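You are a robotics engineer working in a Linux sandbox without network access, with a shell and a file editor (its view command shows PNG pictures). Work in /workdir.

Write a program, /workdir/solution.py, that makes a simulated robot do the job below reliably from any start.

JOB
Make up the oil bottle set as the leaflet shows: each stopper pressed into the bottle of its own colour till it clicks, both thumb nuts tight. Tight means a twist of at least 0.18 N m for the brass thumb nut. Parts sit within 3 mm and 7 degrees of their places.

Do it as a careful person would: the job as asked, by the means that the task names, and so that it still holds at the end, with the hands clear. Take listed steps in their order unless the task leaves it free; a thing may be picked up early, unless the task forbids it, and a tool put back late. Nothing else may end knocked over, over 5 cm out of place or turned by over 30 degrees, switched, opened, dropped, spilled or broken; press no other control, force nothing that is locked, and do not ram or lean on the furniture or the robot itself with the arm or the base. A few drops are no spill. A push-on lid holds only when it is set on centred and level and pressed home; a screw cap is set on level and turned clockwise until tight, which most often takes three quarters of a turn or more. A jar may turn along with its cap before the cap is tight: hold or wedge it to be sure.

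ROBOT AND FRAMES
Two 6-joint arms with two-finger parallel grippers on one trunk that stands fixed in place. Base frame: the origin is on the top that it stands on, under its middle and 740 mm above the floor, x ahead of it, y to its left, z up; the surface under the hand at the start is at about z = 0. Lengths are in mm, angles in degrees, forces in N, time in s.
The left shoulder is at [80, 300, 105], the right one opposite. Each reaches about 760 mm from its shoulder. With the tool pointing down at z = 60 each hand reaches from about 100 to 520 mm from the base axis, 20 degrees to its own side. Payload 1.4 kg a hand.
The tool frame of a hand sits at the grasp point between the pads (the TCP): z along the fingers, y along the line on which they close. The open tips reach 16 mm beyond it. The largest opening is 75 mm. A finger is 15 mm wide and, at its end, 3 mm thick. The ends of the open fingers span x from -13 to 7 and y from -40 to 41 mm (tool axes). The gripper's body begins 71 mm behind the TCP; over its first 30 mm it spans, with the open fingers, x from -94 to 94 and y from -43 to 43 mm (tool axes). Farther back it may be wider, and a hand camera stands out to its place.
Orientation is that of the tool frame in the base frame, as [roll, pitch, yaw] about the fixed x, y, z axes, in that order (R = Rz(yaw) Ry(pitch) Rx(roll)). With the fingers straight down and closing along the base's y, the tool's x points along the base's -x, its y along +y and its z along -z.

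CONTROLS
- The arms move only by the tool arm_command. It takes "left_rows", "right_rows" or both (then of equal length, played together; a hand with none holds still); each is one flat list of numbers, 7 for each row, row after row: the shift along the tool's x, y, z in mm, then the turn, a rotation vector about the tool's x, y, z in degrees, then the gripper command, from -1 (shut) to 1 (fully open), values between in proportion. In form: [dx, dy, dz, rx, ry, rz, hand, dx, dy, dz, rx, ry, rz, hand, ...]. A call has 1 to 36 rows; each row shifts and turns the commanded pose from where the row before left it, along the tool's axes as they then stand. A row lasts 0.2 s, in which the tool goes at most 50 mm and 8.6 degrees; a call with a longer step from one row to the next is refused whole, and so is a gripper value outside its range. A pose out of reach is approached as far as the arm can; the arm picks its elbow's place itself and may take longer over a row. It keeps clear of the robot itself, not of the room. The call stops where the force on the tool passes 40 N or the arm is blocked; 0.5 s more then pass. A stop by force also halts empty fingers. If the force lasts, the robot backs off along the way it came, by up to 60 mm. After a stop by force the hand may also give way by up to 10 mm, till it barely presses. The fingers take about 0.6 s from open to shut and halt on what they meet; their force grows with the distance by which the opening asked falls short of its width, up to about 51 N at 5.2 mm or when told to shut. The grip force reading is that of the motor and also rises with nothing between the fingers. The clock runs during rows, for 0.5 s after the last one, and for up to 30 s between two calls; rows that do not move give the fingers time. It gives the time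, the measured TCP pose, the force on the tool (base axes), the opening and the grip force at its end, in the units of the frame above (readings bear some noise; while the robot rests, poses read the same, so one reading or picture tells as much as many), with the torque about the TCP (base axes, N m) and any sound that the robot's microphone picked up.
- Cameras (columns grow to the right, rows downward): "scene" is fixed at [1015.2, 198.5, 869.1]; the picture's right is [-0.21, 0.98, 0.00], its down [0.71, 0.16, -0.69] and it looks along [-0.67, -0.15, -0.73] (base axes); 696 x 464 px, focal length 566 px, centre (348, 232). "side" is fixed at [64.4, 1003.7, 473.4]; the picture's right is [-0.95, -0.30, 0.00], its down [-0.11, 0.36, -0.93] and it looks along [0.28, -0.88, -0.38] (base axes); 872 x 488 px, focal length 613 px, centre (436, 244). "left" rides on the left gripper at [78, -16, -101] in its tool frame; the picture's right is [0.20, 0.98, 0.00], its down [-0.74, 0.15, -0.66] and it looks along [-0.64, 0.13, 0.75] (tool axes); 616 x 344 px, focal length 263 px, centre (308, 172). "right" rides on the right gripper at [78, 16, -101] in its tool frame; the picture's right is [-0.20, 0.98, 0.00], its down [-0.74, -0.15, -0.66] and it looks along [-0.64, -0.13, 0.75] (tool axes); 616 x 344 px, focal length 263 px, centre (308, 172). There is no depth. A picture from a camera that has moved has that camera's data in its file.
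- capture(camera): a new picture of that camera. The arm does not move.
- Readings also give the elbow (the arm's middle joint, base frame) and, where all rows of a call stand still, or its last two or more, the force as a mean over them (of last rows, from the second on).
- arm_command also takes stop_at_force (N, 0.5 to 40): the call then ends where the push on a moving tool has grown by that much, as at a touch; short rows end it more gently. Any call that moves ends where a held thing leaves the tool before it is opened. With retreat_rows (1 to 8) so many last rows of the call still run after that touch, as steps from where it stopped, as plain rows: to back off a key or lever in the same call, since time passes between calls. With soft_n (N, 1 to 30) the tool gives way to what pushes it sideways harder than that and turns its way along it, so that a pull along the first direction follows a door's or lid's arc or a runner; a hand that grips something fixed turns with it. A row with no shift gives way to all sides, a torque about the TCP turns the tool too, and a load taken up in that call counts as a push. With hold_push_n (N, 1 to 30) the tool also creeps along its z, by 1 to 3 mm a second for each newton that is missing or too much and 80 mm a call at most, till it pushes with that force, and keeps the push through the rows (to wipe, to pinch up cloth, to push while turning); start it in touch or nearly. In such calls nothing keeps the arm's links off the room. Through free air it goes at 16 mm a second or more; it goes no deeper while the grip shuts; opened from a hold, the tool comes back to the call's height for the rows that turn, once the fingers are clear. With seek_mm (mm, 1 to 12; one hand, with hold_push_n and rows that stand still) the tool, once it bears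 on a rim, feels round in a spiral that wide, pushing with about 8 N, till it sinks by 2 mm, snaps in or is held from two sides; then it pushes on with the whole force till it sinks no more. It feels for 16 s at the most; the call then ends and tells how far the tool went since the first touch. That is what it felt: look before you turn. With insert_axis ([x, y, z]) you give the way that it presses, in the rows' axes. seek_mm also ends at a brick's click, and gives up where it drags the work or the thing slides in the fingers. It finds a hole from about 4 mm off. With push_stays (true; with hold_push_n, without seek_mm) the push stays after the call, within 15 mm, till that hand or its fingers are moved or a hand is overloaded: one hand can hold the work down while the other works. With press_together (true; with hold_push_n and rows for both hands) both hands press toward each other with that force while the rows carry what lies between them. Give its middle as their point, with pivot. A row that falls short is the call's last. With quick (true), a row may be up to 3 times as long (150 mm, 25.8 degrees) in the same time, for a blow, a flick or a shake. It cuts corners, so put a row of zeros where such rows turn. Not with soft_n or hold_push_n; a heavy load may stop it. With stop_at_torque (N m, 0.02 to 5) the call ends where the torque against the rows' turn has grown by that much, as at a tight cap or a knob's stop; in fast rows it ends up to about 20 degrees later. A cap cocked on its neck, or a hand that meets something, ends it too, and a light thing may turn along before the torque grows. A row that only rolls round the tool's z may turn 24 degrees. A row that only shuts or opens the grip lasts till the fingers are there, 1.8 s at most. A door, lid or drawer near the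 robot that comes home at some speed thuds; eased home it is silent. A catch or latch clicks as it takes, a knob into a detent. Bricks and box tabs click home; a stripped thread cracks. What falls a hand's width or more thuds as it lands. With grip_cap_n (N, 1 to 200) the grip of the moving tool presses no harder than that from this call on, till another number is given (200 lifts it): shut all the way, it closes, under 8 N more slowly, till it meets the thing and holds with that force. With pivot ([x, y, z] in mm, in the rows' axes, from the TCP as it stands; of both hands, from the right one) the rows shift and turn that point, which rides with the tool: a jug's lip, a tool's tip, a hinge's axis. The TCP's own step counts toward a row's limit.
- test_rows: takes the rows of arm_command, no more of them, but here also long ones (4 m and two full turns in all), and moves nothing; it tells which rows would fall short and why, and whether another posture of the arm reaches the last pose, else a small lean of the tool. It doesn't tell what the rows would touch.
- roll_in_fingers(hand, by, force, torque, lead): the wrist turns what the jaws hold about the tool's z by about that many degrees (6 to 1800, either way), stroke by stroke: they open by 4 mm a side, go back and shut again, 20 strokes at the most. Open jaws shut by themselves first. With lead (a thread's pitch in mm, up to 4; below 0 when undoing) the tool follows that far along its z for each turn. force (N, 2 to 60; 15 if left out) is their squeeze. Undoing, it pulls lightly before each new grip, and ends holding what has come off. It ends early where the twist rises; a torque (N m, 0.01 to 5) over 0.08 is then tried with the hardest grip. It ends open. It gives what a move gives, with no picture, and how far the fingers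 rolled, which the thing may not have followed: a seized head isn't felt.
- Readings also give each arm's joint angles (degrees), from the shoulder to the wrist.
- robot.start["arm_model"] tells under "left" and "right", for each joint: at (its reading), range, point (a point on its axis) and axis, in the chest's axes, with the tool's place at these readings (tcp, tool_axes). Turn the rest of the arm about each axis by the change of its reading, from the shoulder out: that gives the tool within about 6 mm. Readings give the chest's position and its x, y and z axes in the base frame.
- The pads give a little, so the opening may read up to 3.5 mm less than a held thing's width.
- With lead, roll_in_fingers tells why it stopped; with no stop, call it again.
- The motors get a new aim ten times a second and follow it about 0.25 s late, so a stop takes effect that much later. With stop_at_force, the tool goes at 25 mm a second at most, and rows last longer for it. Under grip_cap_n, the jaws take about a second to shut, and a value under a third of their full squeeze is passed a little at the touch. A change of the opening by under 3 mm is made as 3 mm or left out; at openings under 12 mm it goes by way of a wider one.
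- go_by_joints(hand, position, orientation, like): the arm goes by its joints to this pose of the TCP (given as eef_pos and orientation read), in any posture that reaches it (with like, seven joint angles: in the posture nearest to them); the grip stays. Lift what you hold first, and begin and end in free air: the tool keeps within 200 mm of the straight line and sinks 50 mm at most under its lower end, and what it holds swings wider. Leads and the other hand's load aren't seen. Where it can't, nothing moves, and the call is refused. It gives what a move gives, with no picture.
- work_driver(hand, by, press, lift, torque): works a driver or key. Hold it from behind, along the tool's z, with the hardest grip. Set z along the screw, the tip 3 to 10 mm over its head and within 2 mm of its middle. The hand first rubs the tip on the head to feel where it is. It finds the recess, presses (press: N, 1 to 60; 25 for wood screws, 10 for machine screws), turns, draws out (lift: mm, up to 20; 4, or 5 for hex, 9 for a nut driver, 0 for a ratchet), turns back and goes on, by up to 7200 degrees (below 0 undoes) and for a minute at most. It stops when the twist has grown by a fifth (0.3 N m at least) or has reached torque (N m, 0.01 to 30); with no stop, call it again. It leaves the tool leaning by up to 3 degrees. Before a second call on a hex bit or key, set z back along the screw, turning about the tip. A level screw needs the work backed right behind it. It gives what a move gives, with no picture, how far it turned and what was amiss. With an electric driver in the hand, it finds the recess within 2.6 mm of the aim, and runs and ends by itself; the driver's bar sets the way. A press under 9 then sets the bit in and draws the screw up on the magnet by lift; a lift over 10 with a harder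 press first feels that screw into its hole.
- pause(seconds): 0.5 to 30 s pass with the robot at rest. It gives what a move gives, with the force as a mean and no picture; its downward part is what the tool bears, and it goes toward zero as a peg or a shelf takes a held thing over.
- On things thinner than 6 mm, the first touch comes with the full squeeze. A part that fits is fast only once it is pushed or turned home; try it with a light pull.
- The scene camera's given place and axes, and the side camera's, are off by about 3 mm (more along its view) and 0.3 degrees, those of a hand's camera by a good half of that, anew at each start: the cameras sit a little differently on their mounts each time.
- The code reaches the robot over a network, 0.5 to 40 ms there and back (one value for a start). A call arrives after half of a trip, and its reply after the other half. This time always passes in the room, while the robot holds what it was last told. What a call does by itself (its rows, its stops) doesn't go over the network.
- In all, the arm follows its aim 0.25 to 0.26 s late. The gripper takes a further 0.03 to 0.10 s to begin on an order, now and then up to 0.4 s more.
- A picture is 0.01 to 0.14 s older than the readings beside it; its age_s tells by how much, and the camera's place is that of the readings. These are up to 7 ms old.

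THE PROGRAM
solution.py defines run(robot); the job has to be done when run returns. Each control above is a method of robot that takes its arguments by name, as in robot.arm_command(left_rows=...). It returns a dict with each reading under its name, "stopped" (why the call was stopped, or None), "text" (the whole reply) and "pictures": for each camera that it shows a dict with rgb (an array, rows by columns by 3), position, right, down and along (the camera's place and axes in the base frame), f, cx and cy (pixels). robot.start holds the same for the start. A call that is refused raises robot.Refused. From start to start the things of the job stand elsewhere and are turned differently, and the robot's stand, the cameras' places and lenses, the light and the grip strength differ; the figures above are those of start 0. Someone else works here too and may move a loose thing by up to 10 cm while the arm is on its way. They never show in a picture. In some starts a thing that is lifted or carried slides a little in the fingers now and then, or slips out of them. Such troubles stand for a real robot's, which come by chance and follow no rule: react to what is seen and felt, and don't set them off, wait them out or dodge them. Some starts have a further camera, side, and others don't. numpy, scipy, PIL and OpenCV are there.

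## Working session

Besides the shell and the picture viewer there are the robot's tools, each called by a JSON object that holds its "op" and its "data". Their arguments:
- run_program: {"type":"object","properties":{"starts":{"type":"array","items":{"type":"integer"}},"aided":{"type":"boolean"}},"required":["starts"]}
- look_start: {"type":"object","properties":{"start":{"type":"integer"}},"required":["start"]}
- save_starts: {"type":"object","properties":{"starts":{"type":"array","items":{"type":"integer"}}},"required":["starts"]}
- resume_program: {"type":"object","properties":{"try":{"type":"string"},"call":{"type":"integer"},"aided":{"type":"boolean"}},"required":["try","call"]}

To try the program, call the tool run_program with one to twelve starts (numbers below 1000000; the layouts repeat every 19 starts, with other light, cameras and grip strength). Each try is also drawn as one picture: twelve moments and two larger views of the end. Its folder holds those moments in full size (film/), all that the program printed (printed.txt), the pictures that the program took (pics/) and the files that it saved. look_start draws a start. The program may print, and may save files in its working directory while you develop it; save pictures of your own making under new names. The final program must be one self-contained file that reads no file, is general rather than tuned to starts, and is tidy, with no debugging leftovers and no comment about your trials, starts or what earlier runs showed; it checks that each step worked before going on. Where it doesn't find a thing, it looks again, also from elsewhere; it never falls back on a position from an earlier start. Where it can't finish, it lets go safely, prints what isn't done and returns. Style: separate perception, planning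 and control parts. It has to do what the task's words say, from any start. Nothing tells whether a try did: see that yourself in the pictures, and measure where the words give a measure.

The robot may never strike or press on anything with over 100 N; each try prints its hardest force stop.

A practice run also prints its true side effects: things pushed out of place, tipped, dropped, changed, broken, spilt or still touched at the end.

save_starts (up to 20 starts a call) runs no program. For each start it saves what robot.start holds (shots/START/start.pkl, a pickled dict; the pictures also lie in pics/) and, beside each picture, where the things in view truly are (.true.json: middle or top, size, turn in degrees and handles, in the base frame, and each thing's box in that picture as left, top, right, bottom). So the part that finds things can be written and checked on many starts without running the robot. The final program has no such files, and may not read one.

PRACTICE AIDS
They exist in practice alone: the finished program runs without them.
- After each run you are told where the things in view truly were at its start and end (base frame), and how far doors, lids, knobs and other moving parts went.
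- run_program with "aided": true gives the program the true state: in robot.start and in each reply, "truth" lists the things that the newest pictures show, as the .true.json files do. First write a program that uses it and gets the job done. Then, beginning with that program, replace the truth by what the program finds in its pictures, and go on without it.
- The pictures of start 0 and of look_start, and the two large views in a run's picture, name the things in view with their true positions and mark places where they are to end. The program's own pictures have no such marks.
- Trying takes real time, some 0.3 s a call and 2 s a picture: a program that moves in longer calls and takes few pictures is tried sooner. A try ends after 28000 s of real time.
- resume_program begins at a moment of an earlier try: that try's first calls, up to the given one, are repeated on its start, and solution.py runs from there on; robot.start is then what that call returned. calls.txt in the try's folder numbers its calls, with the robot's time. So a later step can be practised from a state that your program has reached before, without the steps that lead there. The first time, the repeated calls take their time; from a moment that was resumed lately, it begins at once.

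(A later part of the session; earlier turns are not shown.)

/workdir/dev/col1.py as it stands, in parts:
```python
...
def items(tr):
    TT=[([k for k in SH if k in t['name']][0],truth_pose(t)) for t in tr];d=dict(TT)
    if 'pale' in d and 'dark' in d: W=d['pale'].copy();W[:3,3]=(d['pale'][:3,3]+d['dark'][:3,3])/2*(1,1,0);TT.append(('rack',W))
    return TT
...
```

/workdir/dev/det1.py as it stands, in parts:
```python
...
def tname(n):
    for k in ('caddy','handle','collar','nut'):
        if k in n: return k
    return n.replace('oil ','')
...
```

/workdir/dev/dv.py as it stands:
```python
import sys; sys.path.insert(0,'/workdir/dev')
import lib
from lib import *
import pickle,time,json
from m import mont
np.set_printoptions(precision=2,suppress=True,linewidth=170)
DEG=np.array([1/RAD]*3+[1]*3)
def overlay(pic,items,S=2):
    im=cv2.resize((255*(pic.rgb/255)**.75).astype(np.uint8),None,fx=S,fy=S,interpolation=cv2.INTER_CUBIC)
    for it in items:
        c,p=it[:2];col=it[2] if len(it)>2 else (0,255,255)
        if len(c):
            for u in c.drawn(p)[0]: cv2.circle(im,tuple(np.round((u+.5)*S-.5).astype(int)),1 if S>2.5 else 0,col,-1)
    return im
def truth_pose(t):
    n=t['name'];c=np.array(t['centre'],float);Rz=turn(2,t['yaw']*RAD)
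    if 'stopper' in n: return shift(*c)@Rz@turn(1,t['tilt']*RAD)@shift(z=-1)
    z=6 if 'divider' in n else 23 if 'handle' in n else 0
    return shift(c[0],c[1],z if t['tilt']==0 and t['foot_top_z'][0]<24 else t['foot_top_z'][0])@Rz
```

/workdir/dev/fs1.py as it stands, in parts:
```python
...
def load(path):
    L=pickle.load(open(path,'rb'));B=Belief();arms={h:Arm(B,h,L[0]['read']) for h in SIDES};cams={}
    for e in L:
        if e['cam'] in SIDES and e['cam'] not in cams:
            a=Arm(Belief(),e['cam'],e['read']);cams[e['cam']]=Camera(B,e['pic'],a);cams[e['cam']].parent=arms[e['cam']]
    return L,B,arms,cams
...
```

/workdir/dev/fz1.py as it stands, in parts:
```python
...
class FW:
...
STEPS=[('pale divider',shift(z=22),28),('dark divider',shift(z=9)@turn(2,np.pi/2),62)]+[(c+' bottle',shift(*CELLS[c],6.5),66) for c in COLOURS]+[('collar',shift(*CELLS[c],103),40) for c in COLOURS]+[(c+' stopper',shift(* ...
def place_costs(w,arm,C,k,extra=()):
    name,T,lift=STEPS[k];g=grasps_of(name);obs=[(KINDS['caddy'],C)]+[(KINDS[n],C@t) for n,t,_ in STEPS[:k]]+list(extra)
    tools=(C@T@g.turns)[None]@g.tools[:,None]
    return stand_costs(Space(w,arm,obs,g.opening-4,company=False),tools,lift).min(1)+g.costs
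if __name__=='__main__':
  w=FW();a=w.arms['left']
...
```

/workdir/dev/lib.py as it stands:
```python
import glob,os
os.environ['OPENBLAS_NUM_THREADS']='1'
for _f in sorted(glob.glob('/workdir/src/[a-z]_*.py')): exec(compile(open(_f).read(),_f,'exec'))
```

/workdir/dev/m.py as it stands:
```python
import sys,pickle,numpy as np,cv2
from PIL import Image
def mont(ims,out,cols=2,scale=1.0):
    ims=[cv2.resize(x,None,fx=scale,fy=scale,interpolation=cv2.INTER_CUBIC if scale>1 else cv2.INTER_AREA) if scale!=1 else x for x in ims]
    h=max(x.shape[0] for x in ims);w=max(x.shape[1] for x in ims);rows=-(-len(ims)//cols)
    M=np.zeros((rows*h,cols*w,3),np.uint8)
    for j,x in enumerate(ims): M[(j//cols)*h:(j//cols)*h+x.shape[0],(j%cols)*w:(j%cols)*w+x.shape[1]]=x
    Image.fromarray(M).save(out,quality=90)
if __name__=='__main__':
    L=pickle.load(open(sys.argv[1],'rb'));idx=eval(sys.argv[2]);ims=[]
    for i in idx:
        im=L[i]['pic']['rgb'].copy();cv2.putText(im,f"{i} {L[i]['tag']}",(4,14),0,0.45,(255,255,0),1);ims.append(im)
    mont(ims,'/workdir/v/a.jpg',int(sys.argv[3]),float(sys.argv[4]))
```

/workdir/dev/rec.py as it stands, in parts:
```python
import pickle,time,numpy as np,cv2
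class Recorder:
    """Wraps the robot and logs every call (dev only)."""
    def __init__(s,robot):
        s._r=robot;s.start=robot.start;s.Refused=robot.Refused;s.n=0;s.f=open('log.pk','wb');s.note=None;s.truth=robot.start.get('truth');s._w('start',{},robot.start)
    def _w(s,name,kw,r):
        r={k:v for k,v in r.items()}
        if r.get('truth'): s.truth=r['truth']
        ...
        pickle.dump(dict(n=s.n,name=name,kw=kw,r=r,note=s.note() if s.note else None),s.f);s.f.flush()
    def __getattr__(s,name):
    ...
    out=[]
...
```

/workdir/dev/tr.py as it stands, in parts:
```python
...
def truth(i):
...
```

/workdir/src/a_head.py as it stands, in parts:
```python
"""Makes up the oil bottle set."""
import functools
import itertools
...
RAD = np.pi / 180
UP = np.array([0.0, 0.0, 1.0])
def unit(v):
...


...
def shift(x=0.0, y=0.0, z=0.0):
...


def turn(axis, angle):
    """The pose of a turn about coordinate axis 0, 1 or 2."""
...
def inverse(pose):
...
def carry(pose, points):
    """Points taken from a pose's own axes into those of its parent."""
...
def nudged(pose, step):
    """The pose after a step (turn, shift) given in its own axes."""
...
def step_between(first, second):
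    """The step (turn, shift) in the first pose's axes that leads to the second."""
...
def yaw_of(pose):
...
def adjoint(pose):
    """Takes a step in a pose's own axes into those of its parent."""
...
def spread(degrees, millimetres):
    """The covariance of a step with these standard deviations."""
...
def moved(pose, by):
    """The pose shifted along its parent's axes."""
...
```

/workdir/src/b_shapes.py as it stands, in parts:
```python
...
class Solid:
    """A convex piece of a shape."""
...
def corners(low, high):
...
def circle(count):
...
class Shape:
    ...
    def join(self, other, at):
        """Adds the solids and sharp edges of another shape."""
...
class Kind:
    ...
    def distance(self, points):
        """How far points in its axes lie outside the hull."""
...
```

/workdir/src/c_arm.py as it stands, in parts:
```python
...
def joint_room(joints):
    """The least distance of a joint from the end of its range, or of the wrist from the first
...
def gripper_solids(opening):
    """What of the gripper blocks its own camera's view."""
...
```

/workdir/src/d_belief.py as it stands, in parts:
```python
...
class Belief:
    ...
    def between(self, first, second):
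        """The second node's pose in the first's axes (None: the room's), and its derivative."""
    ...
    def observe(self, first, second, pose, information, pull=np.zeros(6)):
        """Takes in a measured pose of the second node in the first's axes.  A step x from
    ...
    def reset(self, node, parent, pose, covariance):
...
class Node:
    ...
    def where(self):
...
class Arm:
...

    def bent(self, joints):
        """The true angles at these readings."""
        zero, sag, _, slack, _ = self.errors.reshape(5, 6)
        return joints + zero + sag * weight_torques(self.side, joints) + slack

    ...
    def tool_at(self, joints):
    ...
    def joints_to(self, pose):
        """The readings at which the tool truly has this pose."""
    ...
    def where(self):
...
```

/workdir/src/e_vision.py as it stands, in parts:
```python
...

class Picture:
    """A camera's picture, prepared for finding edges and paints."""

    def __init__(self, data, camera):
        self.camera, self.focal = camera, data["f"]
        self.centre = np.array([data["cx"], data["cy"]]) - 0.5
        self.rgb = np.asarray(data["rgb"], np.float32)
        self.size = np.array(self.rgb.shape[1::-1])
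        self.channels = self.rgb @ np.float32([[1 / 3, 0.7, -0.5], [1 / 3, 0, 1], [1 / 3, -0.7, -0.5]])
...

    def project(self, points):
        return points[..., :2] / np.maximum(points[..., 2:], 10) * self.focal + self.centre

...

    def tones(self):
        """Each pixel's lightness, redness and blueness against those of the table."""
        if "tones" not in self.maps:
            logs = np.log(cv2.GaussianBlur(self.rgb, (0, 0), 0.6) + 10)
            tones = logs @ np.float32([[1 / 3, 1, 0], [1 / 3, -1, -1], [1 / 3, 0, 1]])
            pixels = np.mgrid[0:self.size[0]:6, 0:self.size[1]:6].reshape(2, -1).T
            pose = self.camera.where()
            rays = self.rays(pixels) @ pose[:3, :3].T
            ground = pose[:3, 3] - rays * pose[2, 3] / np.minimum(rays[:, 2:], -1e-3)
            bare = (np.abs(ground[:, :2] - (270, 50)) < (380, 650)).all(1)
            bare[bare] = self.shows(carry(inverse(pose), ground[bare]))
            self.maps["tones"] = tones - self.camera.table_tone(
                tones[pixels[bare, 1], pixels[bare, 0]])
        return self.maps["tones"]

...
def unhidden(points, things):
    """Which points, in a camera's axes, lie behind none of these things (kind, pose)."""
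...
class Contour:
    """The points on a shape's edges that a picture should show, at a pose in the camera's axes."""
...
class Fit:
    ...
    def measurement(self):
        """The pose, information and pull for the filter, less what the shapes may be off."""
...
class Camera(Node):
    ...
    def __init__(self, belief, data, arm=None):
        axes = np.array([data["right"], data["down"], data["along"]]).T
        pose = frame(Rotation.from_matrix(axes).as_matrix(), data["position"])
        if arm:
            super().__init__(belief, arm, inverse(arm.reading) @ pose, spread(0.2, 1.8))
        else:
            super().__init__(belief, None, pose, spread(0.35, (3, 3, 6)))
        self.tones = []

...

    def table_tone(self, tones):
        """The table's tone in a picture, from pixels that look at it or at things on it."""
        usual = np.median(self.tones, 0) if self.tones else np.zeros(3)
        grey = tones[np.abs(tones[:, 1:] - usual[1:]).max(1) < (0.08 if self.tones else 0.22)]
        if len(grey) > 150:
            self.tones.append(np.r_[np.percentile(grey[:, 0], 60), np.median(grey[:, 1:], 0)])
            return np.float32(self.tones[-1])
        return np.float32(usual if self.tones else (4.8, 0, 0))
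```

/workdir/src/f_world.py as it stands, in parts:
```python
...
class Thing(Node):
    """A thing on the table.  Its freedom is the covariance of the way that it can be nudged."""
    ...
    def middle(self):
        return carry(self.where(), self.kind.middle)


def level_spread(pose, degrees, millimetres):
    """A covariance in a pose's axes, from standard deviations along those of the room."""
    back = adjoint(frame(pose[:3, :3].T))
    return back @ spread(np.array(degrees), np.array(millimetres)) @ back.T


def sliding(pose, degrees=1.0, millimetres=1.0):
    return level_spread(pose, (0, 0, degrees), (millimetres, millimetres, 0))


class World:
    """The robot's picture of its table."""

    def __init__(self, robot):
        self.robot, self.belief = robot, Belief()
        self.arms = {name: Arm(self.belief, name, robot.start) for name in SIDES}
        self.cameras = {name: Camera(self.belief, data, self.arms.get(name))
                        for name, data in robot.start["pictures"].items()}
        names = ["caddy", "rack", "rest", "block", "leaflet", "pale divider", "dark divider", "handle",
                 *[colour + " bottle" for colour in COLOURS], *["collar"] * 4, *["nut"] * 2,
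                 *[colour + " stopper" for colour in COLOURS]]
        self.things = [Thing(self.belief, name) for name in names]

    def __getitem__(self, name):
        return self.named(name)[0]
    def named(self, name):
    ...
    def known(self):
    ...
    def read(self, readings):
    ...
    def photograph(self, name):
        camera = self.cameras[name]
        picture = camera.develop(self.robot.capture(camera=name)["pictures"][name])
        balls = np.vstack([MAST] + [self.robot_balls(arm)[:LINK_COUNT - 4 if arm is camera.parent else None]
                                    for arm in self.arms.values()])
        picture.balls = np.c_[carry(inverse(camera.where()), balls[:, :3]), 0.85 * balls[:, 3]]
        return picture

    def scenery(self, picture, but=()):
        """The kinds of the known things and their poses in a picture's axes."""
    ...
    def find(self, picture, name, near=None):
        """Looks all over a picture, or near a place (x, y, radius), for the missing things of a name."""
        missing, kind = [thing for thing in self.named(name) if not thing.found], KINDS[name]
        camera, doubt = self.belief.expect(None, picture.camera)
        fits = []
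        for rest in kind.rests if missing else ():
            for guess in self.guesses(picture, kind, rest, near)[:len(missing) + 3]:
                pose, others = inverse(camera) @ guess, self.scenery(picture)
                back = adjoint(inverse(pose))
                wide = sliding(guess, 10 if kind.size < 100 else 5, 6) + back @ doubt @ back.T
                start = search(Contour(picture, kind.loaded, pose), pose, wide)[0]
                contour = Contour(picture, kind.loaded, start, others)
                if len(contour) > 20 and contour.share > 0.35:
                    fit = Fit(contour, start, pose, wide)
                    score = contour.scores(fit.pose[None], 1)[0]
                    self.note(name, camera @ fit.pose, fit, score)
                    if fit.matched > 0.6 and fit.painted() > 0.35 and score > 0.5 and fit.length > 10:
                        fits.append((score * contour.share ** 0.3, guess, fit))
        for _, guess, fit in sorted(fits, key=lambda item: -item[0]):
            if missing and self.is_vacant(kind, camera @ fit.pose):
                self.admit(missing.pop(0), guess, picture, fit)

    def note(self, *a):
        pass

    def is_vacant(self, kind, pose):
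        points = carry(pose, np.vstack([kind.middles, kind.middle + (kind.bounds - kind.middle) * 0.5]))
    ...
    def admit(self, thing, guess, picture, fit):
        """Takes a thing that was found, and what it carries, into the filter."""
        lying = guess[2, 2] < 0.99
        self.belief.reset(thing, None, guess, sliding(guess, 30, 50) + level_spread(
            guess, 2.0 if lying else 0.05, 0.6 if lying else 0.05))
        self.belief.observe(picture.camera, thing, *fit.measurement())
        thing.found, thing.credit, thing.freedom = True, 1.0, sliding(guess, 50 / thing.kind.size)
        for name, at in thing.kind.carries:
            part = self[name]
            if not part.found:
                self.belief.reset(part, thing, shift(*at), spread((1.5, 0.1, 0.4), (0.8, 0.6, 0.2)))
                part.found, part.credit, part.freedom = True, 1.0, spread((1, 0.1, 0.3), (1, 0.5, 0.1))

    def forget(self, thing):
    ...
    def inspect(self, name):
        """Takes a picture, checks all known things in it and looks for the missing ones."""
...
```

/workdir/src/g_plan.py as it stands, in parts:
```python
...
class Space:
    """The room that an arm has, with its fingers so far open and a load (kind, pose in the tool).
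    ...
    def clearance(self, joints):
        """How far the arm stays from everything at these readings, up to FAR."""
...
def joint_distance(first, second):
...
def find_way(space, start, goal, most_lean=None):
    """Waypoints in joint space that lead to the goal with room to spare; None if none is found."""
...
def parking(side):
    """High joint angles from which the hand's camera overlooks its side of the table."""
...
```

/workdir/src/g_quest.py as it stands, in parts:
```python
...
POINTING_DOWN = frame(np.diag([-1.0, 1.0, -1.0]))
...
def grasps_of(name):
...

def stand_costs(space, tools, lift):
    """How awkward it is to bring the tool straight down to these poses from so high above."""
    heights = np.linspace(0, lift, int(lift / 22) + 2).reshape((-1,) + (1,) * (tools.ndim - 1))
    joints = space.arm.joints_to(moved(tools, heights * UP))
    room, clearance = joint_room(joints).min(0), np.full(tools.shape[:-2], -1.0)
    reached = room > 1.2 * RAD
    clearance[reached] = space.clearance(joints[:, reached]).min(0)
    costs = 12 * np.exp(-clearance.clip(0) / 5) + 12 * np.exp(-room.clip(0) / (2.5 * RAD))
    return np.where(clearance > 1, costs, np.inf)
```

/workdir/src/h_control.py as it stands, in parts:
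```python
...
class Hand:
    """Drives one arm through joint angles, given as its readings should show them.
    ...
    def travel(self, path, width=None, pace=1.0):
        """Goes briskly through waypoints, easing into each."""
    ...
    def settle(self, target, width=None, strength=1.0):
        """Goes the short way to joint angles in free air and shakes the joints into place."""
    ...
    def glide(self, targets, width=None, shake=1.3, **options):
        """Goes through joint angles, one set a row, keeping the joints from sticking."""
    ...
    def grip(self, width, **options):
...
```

```bash
cd /workdir && cat > dev/lay.py <<'E'
from dv import *
from tr import truth
from det1 import tname
class Rb:
    def __init__(s,st): s.start=st
    def capture(s,camera): return s.start
out={}
for i in range(19):
    w=World(Rb(pickle.load(open(f'shots/{i}/start.pkl','rb'))))
    for c in ('scene','side','left','right'):
        if c in w.cameras: w.inspect(c)
    L=[(t.name,t.where()) for t in w.known() if t.name in('rack','rest','block','leaflet') or 'stopper' in t.name]
    for t in truth(i):
        n=tname(t['name']);T=truth_pose(t)
        if 'stopper' in n and n in dict(L): continue
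        L.append((n,T))
        if n=='pale divider' and 'rack' not in dict(L): L.append(('rack',T@shift(0,24,-6)))
        if n=='handle' and 'rest' not in dict(L): L.append(('rest',T@shift(0,0,-23)))
    out[i]=L;D=dict(L)
    print(i,len(L),[n for n in ('block','leaflet','blue stopper','white stopper') if n not in D],(carry(D['leaflet'],(0,0,0))[:2].round(),round(yaw_of(D['leaflet'])/RAD)) if 'leaflet' in D else '')
pickle.dump(out,open('dev/lay.pkl','wb'))
E
time python3 dev/lay.py
cat > dev/fz2.py <<'E'
from fz1 import *
LAY=pickle.load(open('dev/lay.pkl','rb'));w=FW()
for i,L in LAY.items():
    C=dict(L)['caddy'];out=[]
    left=[x for x in L if x[0]!='caddy']
    for k,(name,T,lift) in enumerate(STEPS):
        g=grasps_of(name);cand=[x for x in left if x[0]==name]
        if not cand: out.append('   -   ');continue
        me=cand[0];left=[x for x in left if x is not me];obs=[(KINDS[n],P) for n,P in left];pk={};pl={}
        for h,a in w.arms.items():
            tools=(me[1]@g.turns)[None]@g.tools[:,None]
            if 'stopper' in name:
                s=np.arange(360)*RAD;yy=(me[1]@turn(2,s))[:,2,1];s0=s[np.argmin(np.abs(yy))];tools=(me[1]@turn(2,np.array([s0,s0+np.pi])))[None]@g.tools[:,None]
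            pk[h]=stand_costs(Space(w,a,obs+[(KINDS['caddy'],C)],g.opening,company=False),tools,g.lift).min(1)
            pl[h]=place_costs(w,a,C,k,obs)
        d={h:(pk[h]+pl[h]).min() for h in pk};h=min(d,key=d.get)
        out.append('%s%4.0f  '%(h[0].upper(),d[h]) if np.isfinite(d[h]) else '%3.0f/%-3.0f'%(min(v.min() for v in pk.values()),min(v.min() for v in pl.values())))
    print('%2d'%i,' '.join(out))
E
time python3 dev/fz2.py
```

```text
0 22 [] (array([645., 302.]), -90)
1 22 [] (array([646., 280.]), -97)
2 22 [] (array([630., 284.]), -88)
3 22 [] (array([641., 261.]), -89)
4 22 [] (array([557., 340.]), -90)
5 22 [] (array([620., 398.]), -97)
6 21 ['leaflet'] 
7 21 ['blue stopper'] (array([670.,   3.]), -91)
8 21 [] (array([649., 408.]), -92)
9 22 [] (array([587., 347.]), -89)
10 20 ['leaflet'] 
11 22 [] (array([617., 398.]), -101)
12 22 [] (array([622., 367.]), -88)
13 22 [] (array([616.,  33.]), -78)
14 22 [] (array([559., 126.]), -93)
15 22 [] (array([660.,  44.]), -89)
16 22 [] (array([608., 280.]), -80)
17 22 [] (array([637.,  94.]), -91)
18 22 [] (array([607., 277.]), -81)
 0   0/inf L   2   R   3   R   2     0/2   R   2   R   6   R   8     1/4   R   8   inf/4   L   8   L  10    10/4   L   3     1/inf L   7  
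 1   0/inf L   2   R   3   R   2   R   7   L   2   R   6   R   9     1/4   R  13   L   5   inf/4   L   6   L   4   L   1     1/inf L   5  
 2 L   8   L   1   R   1   R   2   R   1   R   2   L   6   R   5   R   5   R   5   L   5   L   5     1/4     1/4     0/0   R   5   R   5  
 3 L  11   L   1   R   1   R   2   R   2   L   2   R   7   L   5   R   4   R   4   R   5   L   5     1/4     1/4   L   1   L   5   L   5  
 4 L   8   L   2   R   3   L   2   R   1   R   3   R   7   L   5   R   5   L   5   L   6   L   5     1/4     1/4   L   1   L   7   L   6  
 5 L   8   L   2   L   1   R   2   R   3   R   1   L   8   R   8   R   5   R   5   L   8   L   5   L   4   L   5   L   1   L   7   R   5  
 6 L   8   L   1   L   3   L   3   L   1   L   1   L   6   L   6   L   7   L   9     1/4   L   4   L   6   L   6     1/inf L   6   L   7  
 7   0/inf R   2   R   2   R   2   R   1   R   1   R   5   R   7   R   5   R   6   L  12   L   5      -    R   4   R   1   R   5   R   5  
 8 L   8   L   2   R   3   R   2   L   2   L   2   R   7   R   9   L   9      -      1/4     1/4   L   9   L   4   L   2   L   6   L   7  
 9 L   8   L   1   R   1   L   2   R   1   R   1   R   7   R   5   R   5   R   5   L   6   inf/4     1/4     2/4     0/0   R   5   L   9  
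10   0/8   L   2   R   1   R   2   R   1   R   1   R   5   R   6   R   5      -    L   5   L   5     1/4   inf/4   L   1   L   5   L  11  
11 L   8   L   1   R   1   R   2   R   2   R   2   R   5   R   5   R   7   R   5   L   5   L   5   L   6   L   9   L   1   L   5   R   5  
12   0/inf   0/4   R   1   R   3   R   5   R   5   R   9   R   9   R  13   R  13   L   6   L   5   L  10     1/4     0/inf   1/inf   1/inf
13 R  15   R   3   R   3   R   3   R   2   R   1   R   6   R   6   R   5   R   6   R   5   L   5   L   5   L   5   L   2   L   6   R   6  
14   0/8   L   2   R   2   R   2   R   1   R   1   R   5   R   7   R   5   R   5   inf/4     1/4   R   5   inf/4   L   1   L   5   R   7  
15   0/inf R   2   R   2   R   1   R   2   R   1   R   5   R   6   R   5   R   6   L   5     1/4   R   6   inf/4     0/0   inf/4     1/4  
16   0/8   L   2   L   2   R   2   R   2   R   1   R   5   R   8   R   5   R   5   L   5   inf/4   L   5   L   4   L   1   L   6   R   7  
17   0/inf R   1   R   2   R   2   R   1   R   2   R   6   R   5   R   6   inf/3   L   4     1/4   inf/4     1/4   R   1   R   9     1/4  
18 L   8   L   2   L   2   L   2   L   3   R   1     1/4   R   7   R   5   R   5   inf/4   L   5   L   6   L   7   L   1   L   5   L   6  
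real	2m10.668s
user	2m10.185s
sys	0m0.517s

real	0m54.616s
user	0m52.167s
sys	0m2.398s
```

```bash
cd /workdir && cat > dev/plot.py <<'E'
from dv import *
COL={'black':(0,0,0),'green':(0,160,0),'blue':(255,60,0),'white':(200,0,200),'nut':(0,200,255),'collar':(30,90,170),'leaflet':(150,150,150)}
def plan_im(L,txt='',S=.3):
    im=np.full((int(900*S),int(1450*S),3),255,np.uint8);P=lambda p:np.round(np.stack([725-p[...,1],780-p[...,0]],-1)*S).astype(np.int32)
    for c,r in (((0,0),50),((60,300),40),((60,-300),40)): cv2.circle(im,tuple(P(np.array(c))),int(r*S),(90,90,90),-1)
    for y in (300,-300): cv2.circle(im,tuple(P(np.array((60,y)))),int(400*S),(220,220,220),1)
    for n,T in L:
        k=KINDS[n]
        for m,h in zip(k.middles,k.halves):
            cv2.polylines(im,[cv2.convexHull(P(carry(T,corners(m-h,m+h))))],True,COL.get(n.split()[0],(60,120,200)),1)
    cv2.putText(im,txt,(3,15),0,.5,(0,0,255));im[-1]=im[:,-1]=0
    return im
if __name__=='__main__':
    LAY=pickle.load(open('dev/lay.pkl','rb'));ims=[plan_im(L,str(i)) for i,L in LAY.items()];ims.append(ims[0]*0)
    cv2.imwrite('v/a.png',np.vstack([np.hstack(ims[k:k+4]) for k in range(0,20,4)]))
E
python3 dev/plot.py
```

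```text
(no output)
```

View /workdir/v/a.png

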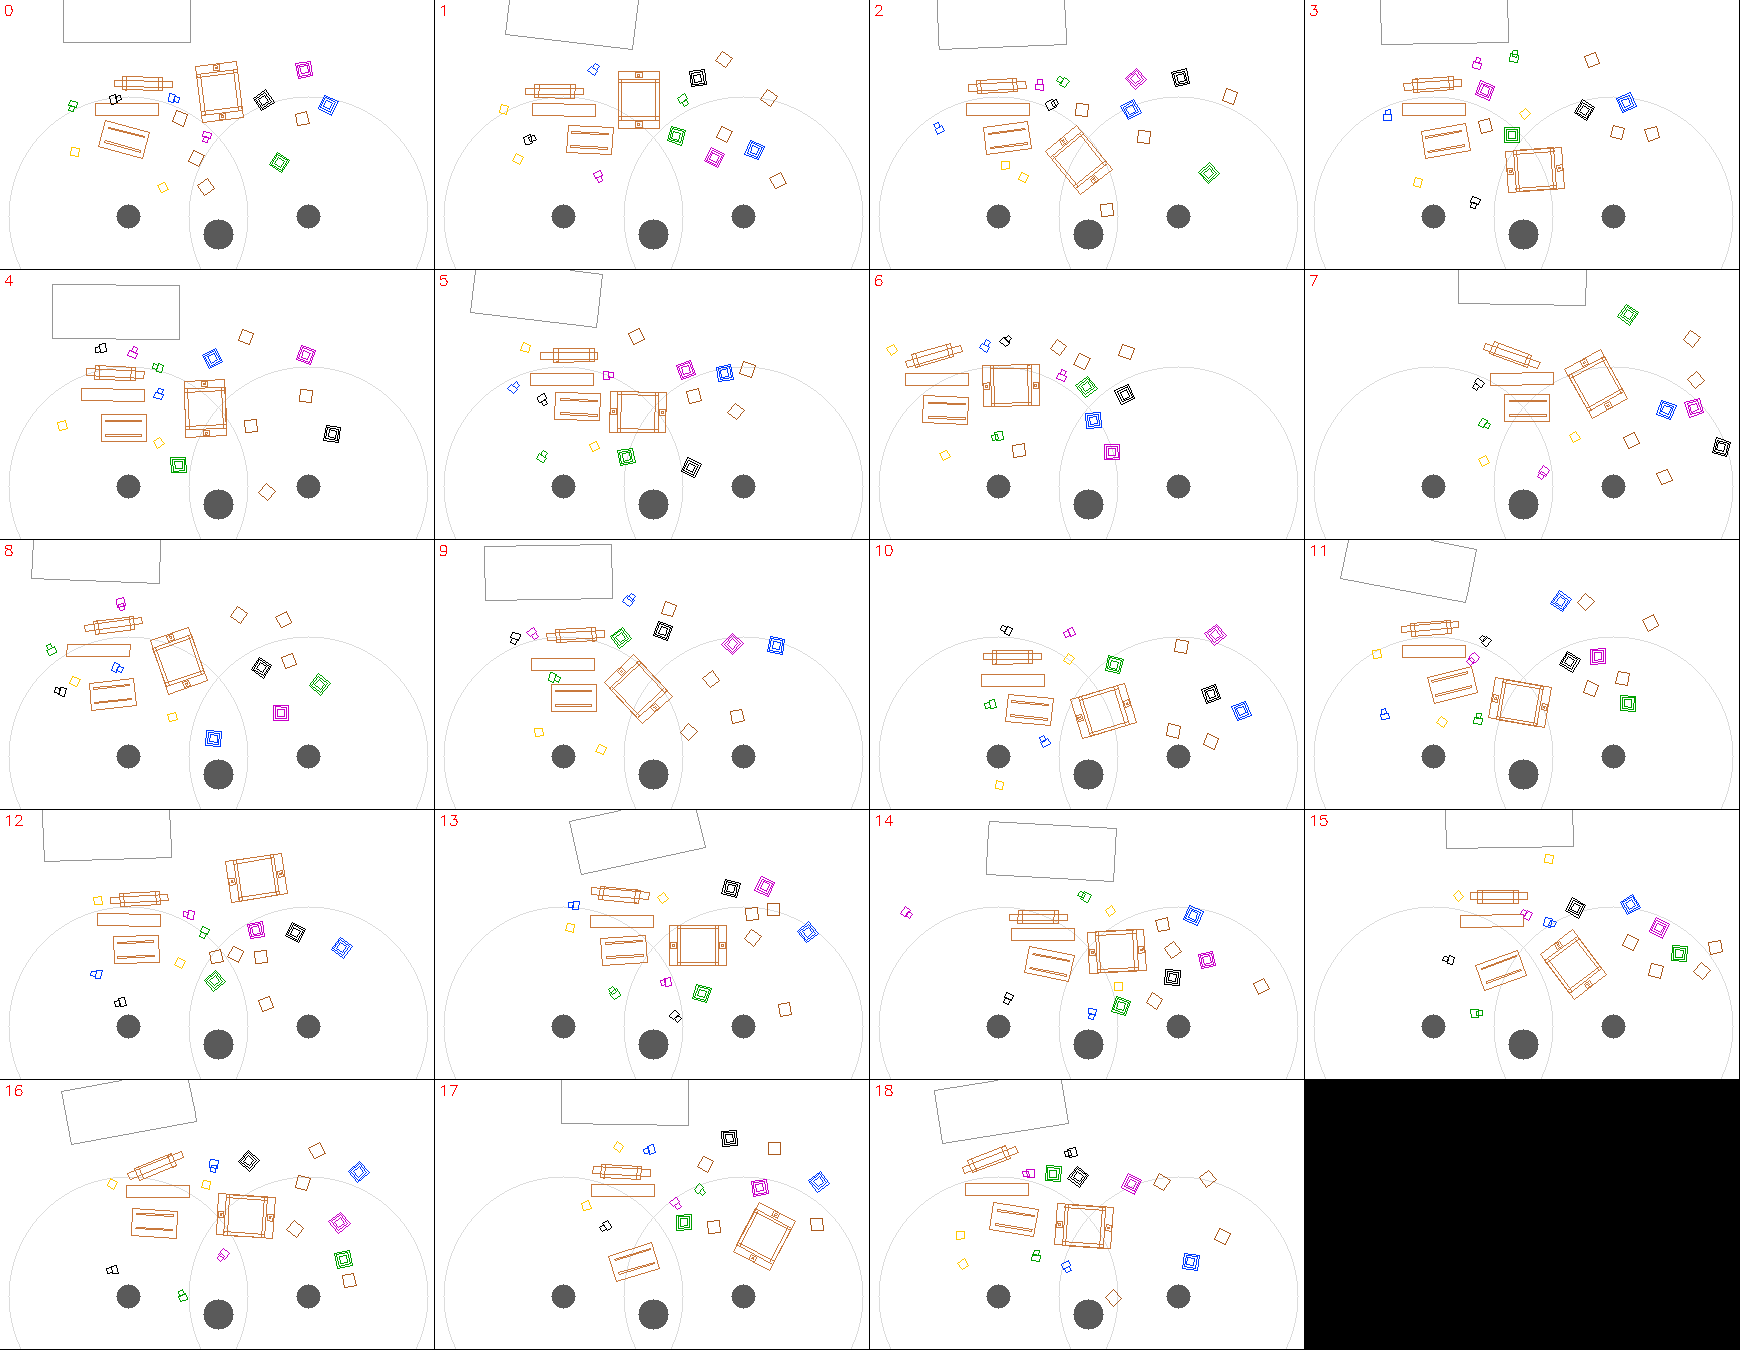

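```bash
cd /workdir && cat >> src/g_quest.py <<'E'


class Seat:
    """Where a thing belongs: a pose in its support's axes.

    gates: the heights over that pose at which it has to find its way into something.
    play: how far it may be off sideways there."""

    def __init__(self, name, support, pose, gates, play, early=0):
        self.name, self.support, self.pose = name, support, pose
        self.gates, self.play, self.early = gates, play, early
        self.lift = max(gates, default=15) + 5 - early

    def lowest(self, support=None):
        """The thing's pose in the room at which the fingers let it go."""
        if support is None:
            support = np.eye(4) if self.support is None else self.support.where()
        return moved(support @ self.pose, self.early * UP)


Move = collections.namedtuple("Move", "cost arm thing hold seat")


def level_turns(grasps, pose):
    """The turns about a thing's own z that leave it looking the same and the fingers level."""
    if pose[2, 2] > 0.9 or grasps.kind.turns < 24:
        return grasps.turns
    return turn(2, np.arctan2(pose[2, 1], pose[2, 0]) + np.array([0, np.pi]))


class Planner:
    """Plans on a layout: the things' poses, as they are or as they might be."""

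    def __init__(self, world, layout=None):
        self.world = world
        self.layout = layout or {thing: thing.where() for thing in world.known()}

    def space(self, arm, opening, but=None, load=None, company=False):
        obstacles = [(thing.kind, pose) for thing, pose in self.layout.items() if thing is not but]
        return Space(self.world, arm, obstacles, opening, load, company)

    def stands(self, arm, thing, pose, lift, usable=slice(None)):
        """For each way to hold a thing at a pose: the least cost, and the tool in its axes."""
        grasps = grasps_of(thing.name)
        holds = level_turns(grasps, pose)[None] @ grasps.tools[:, None]
        costs = np.full(holds.shape[:2], np.inf)
        costs[usable] = stand_costs(self.space(arm, grasps.opening, thing), pose @ holds[usable], lift)
        return costs.min(1), holds[np.arange(len(holds)), costs.argmin(1)]

    def direct(self, thing, seat):
        """The best move by which one arm takes a thing to its seat."""
        grasps, moves = grasps_of(thing.name), []
        for arm in self.world.arms.values():
            pick, holds = self.stands(arm, thing, self.layout[thing], grasps.lift)
            lowest = seat.lowest(self.layout.get(seat.support))
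            costs = pick + grasps.costs + self.stands(arm, thing, lowest, seat.lift, np.isfinite(pick))[0]
            moves.append(Move(costs.min(), arm, thing, holds[costs.argmin()], seat))
        return min(moves, key=lambda move: move.cost)

    def setting(self, arm, thing, seat):
        """The turn about its own z with which a held thing best goes to its seat, or None."""
        grasps = grasps_of(thing.name)
        lowest, turns = seat.lowest(), grasps.turns
        if lowest[2, 2] < 0.9:
            turns = level_turns(grasps, lowest)
        costs = stand_costs(self.space(arm, grasps.opening, thing), lowest @ turns @ inverse(thing.pose),
                            seat.lift, -3)
        return turns[costs.argmin()] if np.isfinite(costs.min()) else None

    def viewpoint(self, arm, points, near, distance=170, opening=75):
        """Joint angles not far from `near` at which the hand's camera sees these points well."""
        random = np.random.default_rng(len(self.world.history))
        joints = near + random.normal(size=(6000, 6)) / JOINT_WEIGHTS * random.uniform(0, 0.5, (6000, 1))
        joints = joints[joint_room(joints) > 2 * RAD]
        camera = self.world.cameras[arm.name]
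        backs = inverse(arm.tool_at(joints) @ camera.pose)
        seen = carry(backs, points.mean(0))
        costs = (2 * joint_distance(joints, near) + np.abs(np.log(np.linalg.norm(seen, axis=1) / distance)) * 2
                 + 3 * np.linalg.norm((unit(seen) - unit((0, 0.2, 1))) * (0.6, 1, 1), axis=1))
        best = np.argsort(costs)[:150]
        best = best[self.space(arm, opening, company=True).clearance(joints[best]) > 28][:25]
        lens = camera.lens(opening)
        for k in best:
            shown = carry(backs[k], points)
            things = [(thing.kind, backs[k] @ pose) for thing, pose in self.layout.items()
                      if thing.kind.distance(carry(inverse(pose), points.mean(0))) > 0]
            costs[k] += 6 * (1 - np.mean(lens.shows(shown) & unhidden(shown, things)))
        return joints[best[costs[best].argmin()]] if len(best) else None
E
python3 - <<'E'
p='/workdir/src/g_quest.py';s=open(p).read()
s=s.replace('def stand_costs(space, tools, lift):','def stand_costs(space, tools, lift, least=1):')
s=s.replace('np.full(tools.shape[:-2], -1.0)','np.full(tools.shape[:-2], -99.0)').replace('reached = room > 1.2 * RAD','reached = room > (0.9 + 0.3 * least) * RAD')
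s=s.replace('12 * np.exp(-clearance.clip(0) / 5)','12 * np.exp(-clearance.clip(-9) / 5)').replace('clearance > 1, costs','clearance > least, costs')
open(p,'w').write(s)
p='/workdir/src/a_head.py';s=open(p).read()
s=s.replace('import functools','import collections\nimport functools');open(p,'w').write(s)
p='/workdir/src/e_vision.py';s=open(p).read()
a=s.index('class Picture:');b=s.index('    def project(self')
s=s[:a]+'''class Lens:
    """How a camera sees points that are given in its axes."""

    def __init__(self, data, blockers):
        self.focal, self.centre = data["f"], np.array([data["cx"], data["cy"]]) - 0.5
        self.size = np.array(np.shape(data["rgb"])[1::-1])
        self.blockers, self.balls = blockers, np.zeros((0, 4))

'''+s[b:]
s=s.replace('''    def tones(self):
        """Each pixel's''','''
class Picture(Lens):
    """A camera's picture, prepared for finding edges and paints."""

    def __init__(self, data, camera, blockers):
        super().__init__(data, blockers)
        self.camera, self.maps = camera, {}
        self.rgb = np.asarray(data["rgb"], np.float32)
        self.channels = self.rgb @ np.float32([[1 / 3, 0.7, -0.5], [1 / 3, 0, 1], [1 / 3, -0.7, -0.5]])

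    def tones(self):
        """Each pixel's''')
a=s.index('        self.tones = []');b=s.index('    def table_tone')
s=s[:a]+'''        self.data, self.tones = data, []

    def blockers(self, opening):
        back = inverse(self.pose)
        return [Solid(carry(back, solid.points)) for solid in gripper_solids(opening)]

    def lens(self, opening=None):
        return Lens(self.data, self.blockers(opening) if self.parent else [])

    def develop(self, data):
        return Picture(data, self, self.blockers(self.parent.opening) if self.parent else [])

'''+s[b:]
open(p,'w').write(s)
p='/workdir/src/f_world.py';s=open(p).read()
s=s.replace('''        return carry(self.where(), self.kind.middle)
''','''        return carry(self.where(), self.kind.middle)

    def points(self):
        """Some points all over it, in the room."""
        return carry(self.where(), (3 * self.kind.bounds + self.kind.middle) / 4)

    def telling(self, covariance):
        """A covariance without the spin that doesn't show on a round thing."""
        shows = np.array([1, 1, self.kind.turns < 24, 1, 1, 1])
        return covariance * np.outer(shows, shows)

    def put(self, parent, pose, covariance, freedom):
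        self.belief.reset(self, parent, pose, self.telling(covariance))
        self.found, self.credit, self.freedom = True, 1.0, self.telling(freedom)
''')
s=s.replace('''        self.belief.reset(thing, None, guess, sliding(guess, 30, 50) + level_spread(
            guess, 2.0 if lying else 0.05, 0.6 if lying else 0.05))
        self.belief.observe(picture.camera, thing, *fit.measurement())
        thing.found, thing.credit, thing.freedom = True, 1.0, sliding(guess, 50 / thing.kind.size)
''','''        doubt = level_spread(guess, 2.0 if lying else 0.05, 0.6 if lying else 0.05)
        thing.put(None, guess, sliding(guess, 30, 50) + doubt, sliding(guess, 50 / thing.kind.size))
        self.belief.observe(picture.camera, thing, *fit.measurement())
''')
s=s.replace('''                self.belief.reset(part, thing, shift(*at), spread((1.5, 0.1, 0.4), (0.8, 0.6, 0.2)))
                part.found, part.credit, part.freedom = True, 1.0, spread((1, 0.1, 0.3), (1, 0.5, 0.1))
''','''                part.put(thing, shift(*at), spread((1.5, 0.1, 0.4), (0.8, 0.6, 0.2)),
                         spread((1, 0.1, 0.3), (1, 0.5, 0.1)))
''')
s=s.replace('''        self.things = [Thing(self.belief, name) for name in names]
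''','''        self.things = [Thing(self.belief, name) for name in names]
        self.history = []
''')
s=s.replace('''        return picture

    def scenery(''','''        self.history.append(name)
        return picture

    def scenery(''')
s=s.replace('''                    self.note(name, camera @ fit.pose, fit, score)
''','').replace('''    def note(self, *a):
        pass

''','')
open(p,'w').write(s)
p='/workdir/src/d_belief.py';s=open(p).read()
s=s.replace('''    def bent(self, joints):''','''    def strain(self, millimetres):
        """Allows for the links' giving way to a push by about so much."""
        tool = slice(self.slot.start + 24, self.slot.stop)
        self.belief.covariance[tool, tool] += level_spread(
            self.where(), millimetres / 6, np.array([0.5, 0.5, 1]) * millimetres)

    def bent(self, joints):''')
open(p,'w').write(s)
E
cat > src/j_job.py <<'E'
# ======================================================================
# Control: the handling of things
# ======================================================================
class Setback(Exception):
    """A step went wrong in a way that a new attempt may mend."""


def about(point, covariance, pose):
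    """A covariance of steps about a point in the tool's axes, in the axes of a held thing."""
    change = adjoint(inverse(pose) @ shift(*point))
    return change @ covariance @ change.T


class Worker:
    """Moves the arms about, and takes and sets down things."""

    def __init__(self, robot):
        self.world = World(robot)
        self.belief = self.world.belief
        self.hands = {arm: Hand(robot, self.world, arm) for arm in self.world.arms.values()}

    def load(self, arm):
        return next((thing for thing in self.world.known() if thing.parent is arm), None)

    def go(self, arm, goal, width=None):
        """Takes an arm to joint angles by a free way, after parking the other one."""
        for other in self.hands:
            if other is not arm:
                self.park(other)
        self.move(arm, goal, width)

    def park(self, arm):
        if joint_distance(arm.joints, parking(arm.side)) > 3 * RAD:
            self.move(arm, parking(arm.side))

    def move(self, arm, goal, width=None):
        hand, thing = self.hands[arm], self.load(arm)
        opening = max(arm.opening, width or 0)
        space = Planner(self.world).space(arm, opening, thing, thing and (thing.kind, thing.pose), True)
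        upright = thing and thing.kind.size > 140 and thing.name != "handle"
        way = find_way(space, hand.joints(), goal, 30 * RAD if upright else None)
        if way is None:
            raise Setback("no free way for the %s arm" % arm.name)
        reply = hand.travel(way, width, 0.7 if thing else 1.0)
        if reply["stopped"]:
            raise Setback("the %s arm was stopped: %s" % (arm.name, reply["stopped"]))

    def over(self, arm, tool, least, most):
        """The joint angles that hold the tool as high over a pose as is handy."""
        joints = arm.joints_to(moved(tool, np.linspace(most, least, 8)[:, None] * UP))
        return joints[np.argmax(np.minimum(joint_room(joints), 1.5 * RAD))]

    def line(self, arm, tool, start, end, step):
        """The joint angles, a row apart, on an upright line through a tool pose."""
        heights = np.linspace(start, end, int(abs(end - start) / step) + 2)[1:]
        joints = arm.joints_to(moved(tool, heights[:, None] * UP))
        joints = joints[joint_room(joints) > 0]
        if not len(joints):
            raise Setback("out of the %s arm's reach" % arm.name)
        return joints

    def rise(self, arm, least, most, width=None):
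        """Lifts the tool straight up."""
        hand, tool = self.hands[arm], arm.where()
        top = arm.tool_at(self.over(arm, tool, least, most))[2, 3] - tool[2, 3]
        hand.glide(self.line(arm, tool, 0, np.nan_to_num(top, nan=least), 6), width, 0.8)

    def sight(self, arm, thing):
        """Looks at a thing through the hand's camera."""
        if not self.world.look(arm.name, thing, nudges=(0, 3, 10))[0]:
            raise Setback("the %s isn't where it was" % thing.name)

    def take(self, move):
        """Picks a thing up."""
        arm, thing, hand = move.arm, move.thing, self.hands[move.arm]
        grasps = grasps_of(thing.name)

        def tool():
            return thing.where() @ move.hold

        hover = self.over(arm, tool(), grasps.lift, grasps.lift + 20)
        view = Planner(self.world).viewpoint(arm, thing.points(), hover, 170 + thing.kind.size / 2)
        if view is not None:
            self.go(arm, view, 75)
            self.sight(arm, thing)
        self.go(arm, self.over(arm, tool(), grasps.lift, grasps.lift + 20), grasps.opening)
        self.sight(arm, thing)
        for _ in range(3):
            hand.settle(self.line(arm, tool(), grasps.lift, grasps.lift - 4, 9)[-1])
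            self.sight(arm, thing)
            if np.linalg.norm((tool() - arm.where())[:2, 3]) < 1.5:
                break
        hand.glide(self.line(arm, tool(), grasps.lift - 4, 0, 4), shake=1.0)
        self.world.look(arm.name, thing, extras=1)
        if np.linalg.norm((tool() - arm.where())[:3, 3]) > 1.5:
            hand.settle(arm.joints_to(tool()), strength=0.7)
        before = self.belief.between(arm, thing)[0]
        hand.grip(0)
        say("gripped", thing.name, "opening", arm.opening, "off", step_between(inverse(move.hold), before) * DEG)
        self.grasped(arm, thing, move.hold, before)
        self.rise(arm, grasps.lift, grasps.lift + 15)
        self.check_hold(arm, thing)

    def grasped(self, arm, thing, hold, before):
        """Notes a thing as held: the pads have centred it and turned it square to them."""
        step = step_between(np.eye(4), before @ hold) * (0, 1, 0, 1, 0, 1)
        pose = nudged(np.eye(4), step) @ inverse(hold)
        thing.put(arm, pose, about((0, 0, 6), spread((0.8, 2, 0.8), (1.2, 0.5, 1.2)), pose),
                  about((0, 0, 6), spread((0.2, 1.5, 0.2), (0.7, 0.1, 0.7)), pose))

    def check_hold(self, arm, thing, *others):
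        """Measures a held thing in the fingers, and other things beside it."""
        if arm.opening < grasps_of(thing.name).width - 4.5:
            raise Setback("the %s isn't in the fingers" % thing.name)
        fits = self.world.look(arm.name, *others, thing, extras=0 if others else 2, nudges=(0, 2, 7))
        if fits[-1] is False:
            raise Setback("the %s doesn't show in the fingers" % thing.name)
        return fits

    def seat(self, arm, thing, seat):
        """Brings a held thing into its seat."""
        hand, supports = self.hands[arm], self.supports(seat)
        spin = Planner(self.world).setting(arm, thing, seat)
        if spin is None:
            raise Setback("no way to set down the %s as it is held" % thing.name)

        def tool():
            return seat.lowest() @ spin @ inverse(thing.pose)

        def miss():
            """How far the thing is off sideways, at worst, and how high it is."""
            off = thing.points() - carry(seat.lowest() @ spin @ inverse(thing.where()), thing.points())
            say("   miss", step_between(seat.lowest() @ spin, thing.where()) * DEG)
            return np.linalg.norm(off[:, :2], axis=1).max(), off[:, 2].mean()

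        self.go(arm, self.over(arm, tool(), seat.lift, seat.lift + 18))
        self.check_hold(arm, thing, *supports)
        height = seat.lift
        for gate in np.array(seat.gates) - seat.early:
            for attempt in range(8):
                if height < gate + 4 or height > gate + 9:
                    hand.glide(self.line(arm, tool(), height, gate + 4, 5))
                for _ in range(3 if gate == seat.gates[0] - seat.early else 0):
                    hand.settle(self.line(arm, tool(), gate + 5, gate + 4, 9)[-1])
                    self.check_hold(arm, thing, *supports)
                    if miss()[0] < seat.play + 0.5:
                        break
                low = max(gate - 9, -2)
                hand.glide(self.line(arm, tool(), gate + 4, low, 1.3), shake=1.3 + 0.15 * attempt)
                arm.strain(1.5)
                self.check_hold(arm, thing, *supports)
                height = miss()[1]
                say("  gate", gate, "height %.1f" % height, "force", arm.force)
                if height < gate - 3:
                    break
            else:
                raise Setback("the %s doesn't go in" % thing.name)
        hand.glide(self.line(arm, tool(), height, -3, 3.5))
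        arm.strain(1.5)
        self.check_hold(arm, thing, *supports)
        say("  down %.1f" % miss()[1], "force", arm.force)
        return spin

    def supports(self, seat):
        chain, thing = [], seat.support
        while thing is not None:
            chain.insert(0, thing)
            thing = thing.parent
        return chain

    def release(self, arm, thing, seat, spin):
        """Lets a thing go in its seat, draws the hand off and looks whether it sits."""
        grasps = grasps_of(thing.name)
        self.hands[arm].grip(grasps.opening)
        pose = seat.pose @ spin
        loose = sliding(pose, 60 * seat.play / thing.kind.size, seat.play)
        thing.put(seat.support, pose, loose + spread(0.3, 0.6), loose + spread(0.5, 0.5))
        self.rise(arm, grasps.lift + seat.early * 0, grasps.lift + 20)
        fit = self.world.look(arm.name, *self.supports(seat), thing, extras=0)[-1]
        say("released", thing.name, fit and round(fit.matched, 2), step_between(pose, thing.pose) * DEG)


CELLS = {"black": (29.5, 30), "green": (-29.5, 30), "blue": (29.5, -30), "white": (-29.5, -30)}


def seats_of(world):
    """The seats in the order of the leaflet."""
    caddy, bottles = world["caddy"], [world[colour + " bottle"] for colour in COLOURS]
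    return [Seat("pale divider", caddy, shift(z=9), [36], 0.4, 14),
            Seat("dark divider", caddy, shift(z=9) @ turn(2, np.pi / 2), [56, 36, 28], 0.6),
            *[Seat(colour + " bottle", caddy, shift(*CELLS[colour], 9), [56, 36], 1.5)
              for colour in COLOURS],
            *[Seat("collar", bottle, shift(z=94.5), [33.5], 1.2) for bottle in bottles],
            *[Seat(colour + " stopper", world[colour + " bottle"], shift(z=128), [16], 1.2)
              for colour in COLOURS],
            Seat("handle", caddy, shift(z=184.2), [25], 0.8),
            *[Seat("nut", caddy, shift(x, 0, 196.2), [13], 0.4) for x in STUDS]]
E
cat > dev/dbg.py <<'E'
from dv import *
import lib,os
from rec import Recorder
T0=time.time();S={'w':None,'r':None}
def fm(a): return '['+' '.join('%.1f'%v for v in a)+']' if isinstance(a,np.ndarray) else str(a)
def say(*a):
    with open('say.txt','a') as f: f.write('%d #%d p%d '%(time.time()-T0,S['r'].n,len(S['w'].history) if S['w'] else 0)+' '.join(fm(x) for x in a)+'\n')
lib.say=say;lib.DEG=DEG
_look=World.look
def look(s,name,*focus,**k):
    S['w']=s;r=_look(s,name,*focus,**k);p=s.picture;os.makedirs('ov',exist_ok=True);it=[]
    for t,f in zip(focus,r):
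        T=s.belief.between(p.camera,t)[0];it.append((Contour(p,t.kind.shape,T,s.scenery(p,[t])),T,(0,255,255) if f else (255,0,0)))
    im=overlay(p,it,2);cv2.putText(im,'p%d '%len(s.history)+' '.join('%s %s'%(t.name,'%.2f'%f.matched if f else f) for t,f in zip(focus,r)),(5,22),0,.7,(255,255,0),2)
    cv2.imwrite('ov/%d.jpg'%len(s.history),im[...,::-1],[1,85]);return r
World.look=look
def wrap(robot):
    S['r']=Recorder(robot);return S['r']
def save_state(k,name): 
    r=k.world.robot;k.world.robot=None;pic=k.world.__dict__.pop('picture',None)
    for h in k.hands.values(): h.robot=None
    kinds=[t.kind for t in k.world.things]
    for t in k.world.things: t.kind=None
    pickle.dump(k,open(f'state_{r.n}_{name}.pkl','wb'))
    for t,x in zip(k.world.things,kinds): t.kind=x
    k.world.robot=r;k.world.picture=pic
    for h in k.hands.values(): h.robot=r
def load_state(path,r):
    k=pickle.load(open(path,'rb'));k.world.robot=r;r.n=int(os.path.basename(path).split('_')[1]);S['w']=k.world
    for t in k.world.things: t.kind=KINDS[t.name]
    for h in k.hands.values(): h.robot=r
    return k
E
cat > dev/ov.py <<'E'
import sys,glob,cv2,numpy as np
run=sorted(glob.glob('/workdir/runs/'+sys.argv[1]+'*'))[-1];ids=eval(sys.argv[2]);S=float(sys.argv[3]) if len(sys.argv)>3 else .5
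c=eval(sys.argv[4]) if len(sys.argv)>4 else None;ims=[]
for i in ids:
    im=cv2.imread(f'{run}/ov/{i}.jpg')
    if im is None: continue
    if c: t=im[:28,:c[2]-c[0]];im=np.vstack([t,im[c[1]:c[3],c[0]:c[2]]])
    else: im=cv2.resize(im,(1232,688))
    ims.append(cv2.resize(im,None,fx=S,fy=S,interpolation=cv2.INTER_AREA))
n=max(1,min(len(ims),1900//ims[0].shape[1]));ims+=[ims[0]*0]*(-len(ims)%n)
cv2.imwrite('/workdir/v/a.jpg',np.vstack([np.hstack(ims[k:k+n]) for k in range(0,len(ims),n)]))
E
cat > dev/pr2.py <<'E'
from dbg import *
def run(robot):
    robot=wrap(robot);k=Worker(robot);w=k.world
    for h in k.hands.values():
        q=h.joints();q[1]-=25*RAD;h.travel([q,parking(h.arm.side)])
    for c in ['scene','side','left','right']:
        if c in w.cameras: w.inspect(c)
    say([t.name for t in w.things if not t.found])
    for i,seat in enumerate(seats_of(w)[:3]):
        save_state(k,str(i))
        m=min([Planner(w).direct(t,seat) for t in w.named(seat.name) if t.found and (t.parent is None or t.parent.name in('rack','rest'))],key=lambda m:m.cost)
        say(seat.name,m.arm.name,'%.1f'%m.cost,step_between(POINTING_DOWN*0+np.eye(4),m.hold@inverse(POINTING_DOWN))*DEG)
        k.take(m);sp=k.seat(m.arm,m.thing,seat);k.release(m.arm,m.thing,seat,sp)
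E
sed -i 's/pr1/pr2/' solution.py; python3 -c "
import sys;sys.path.insert(0,'dev');import pr2"
```

```text
(no output)
```

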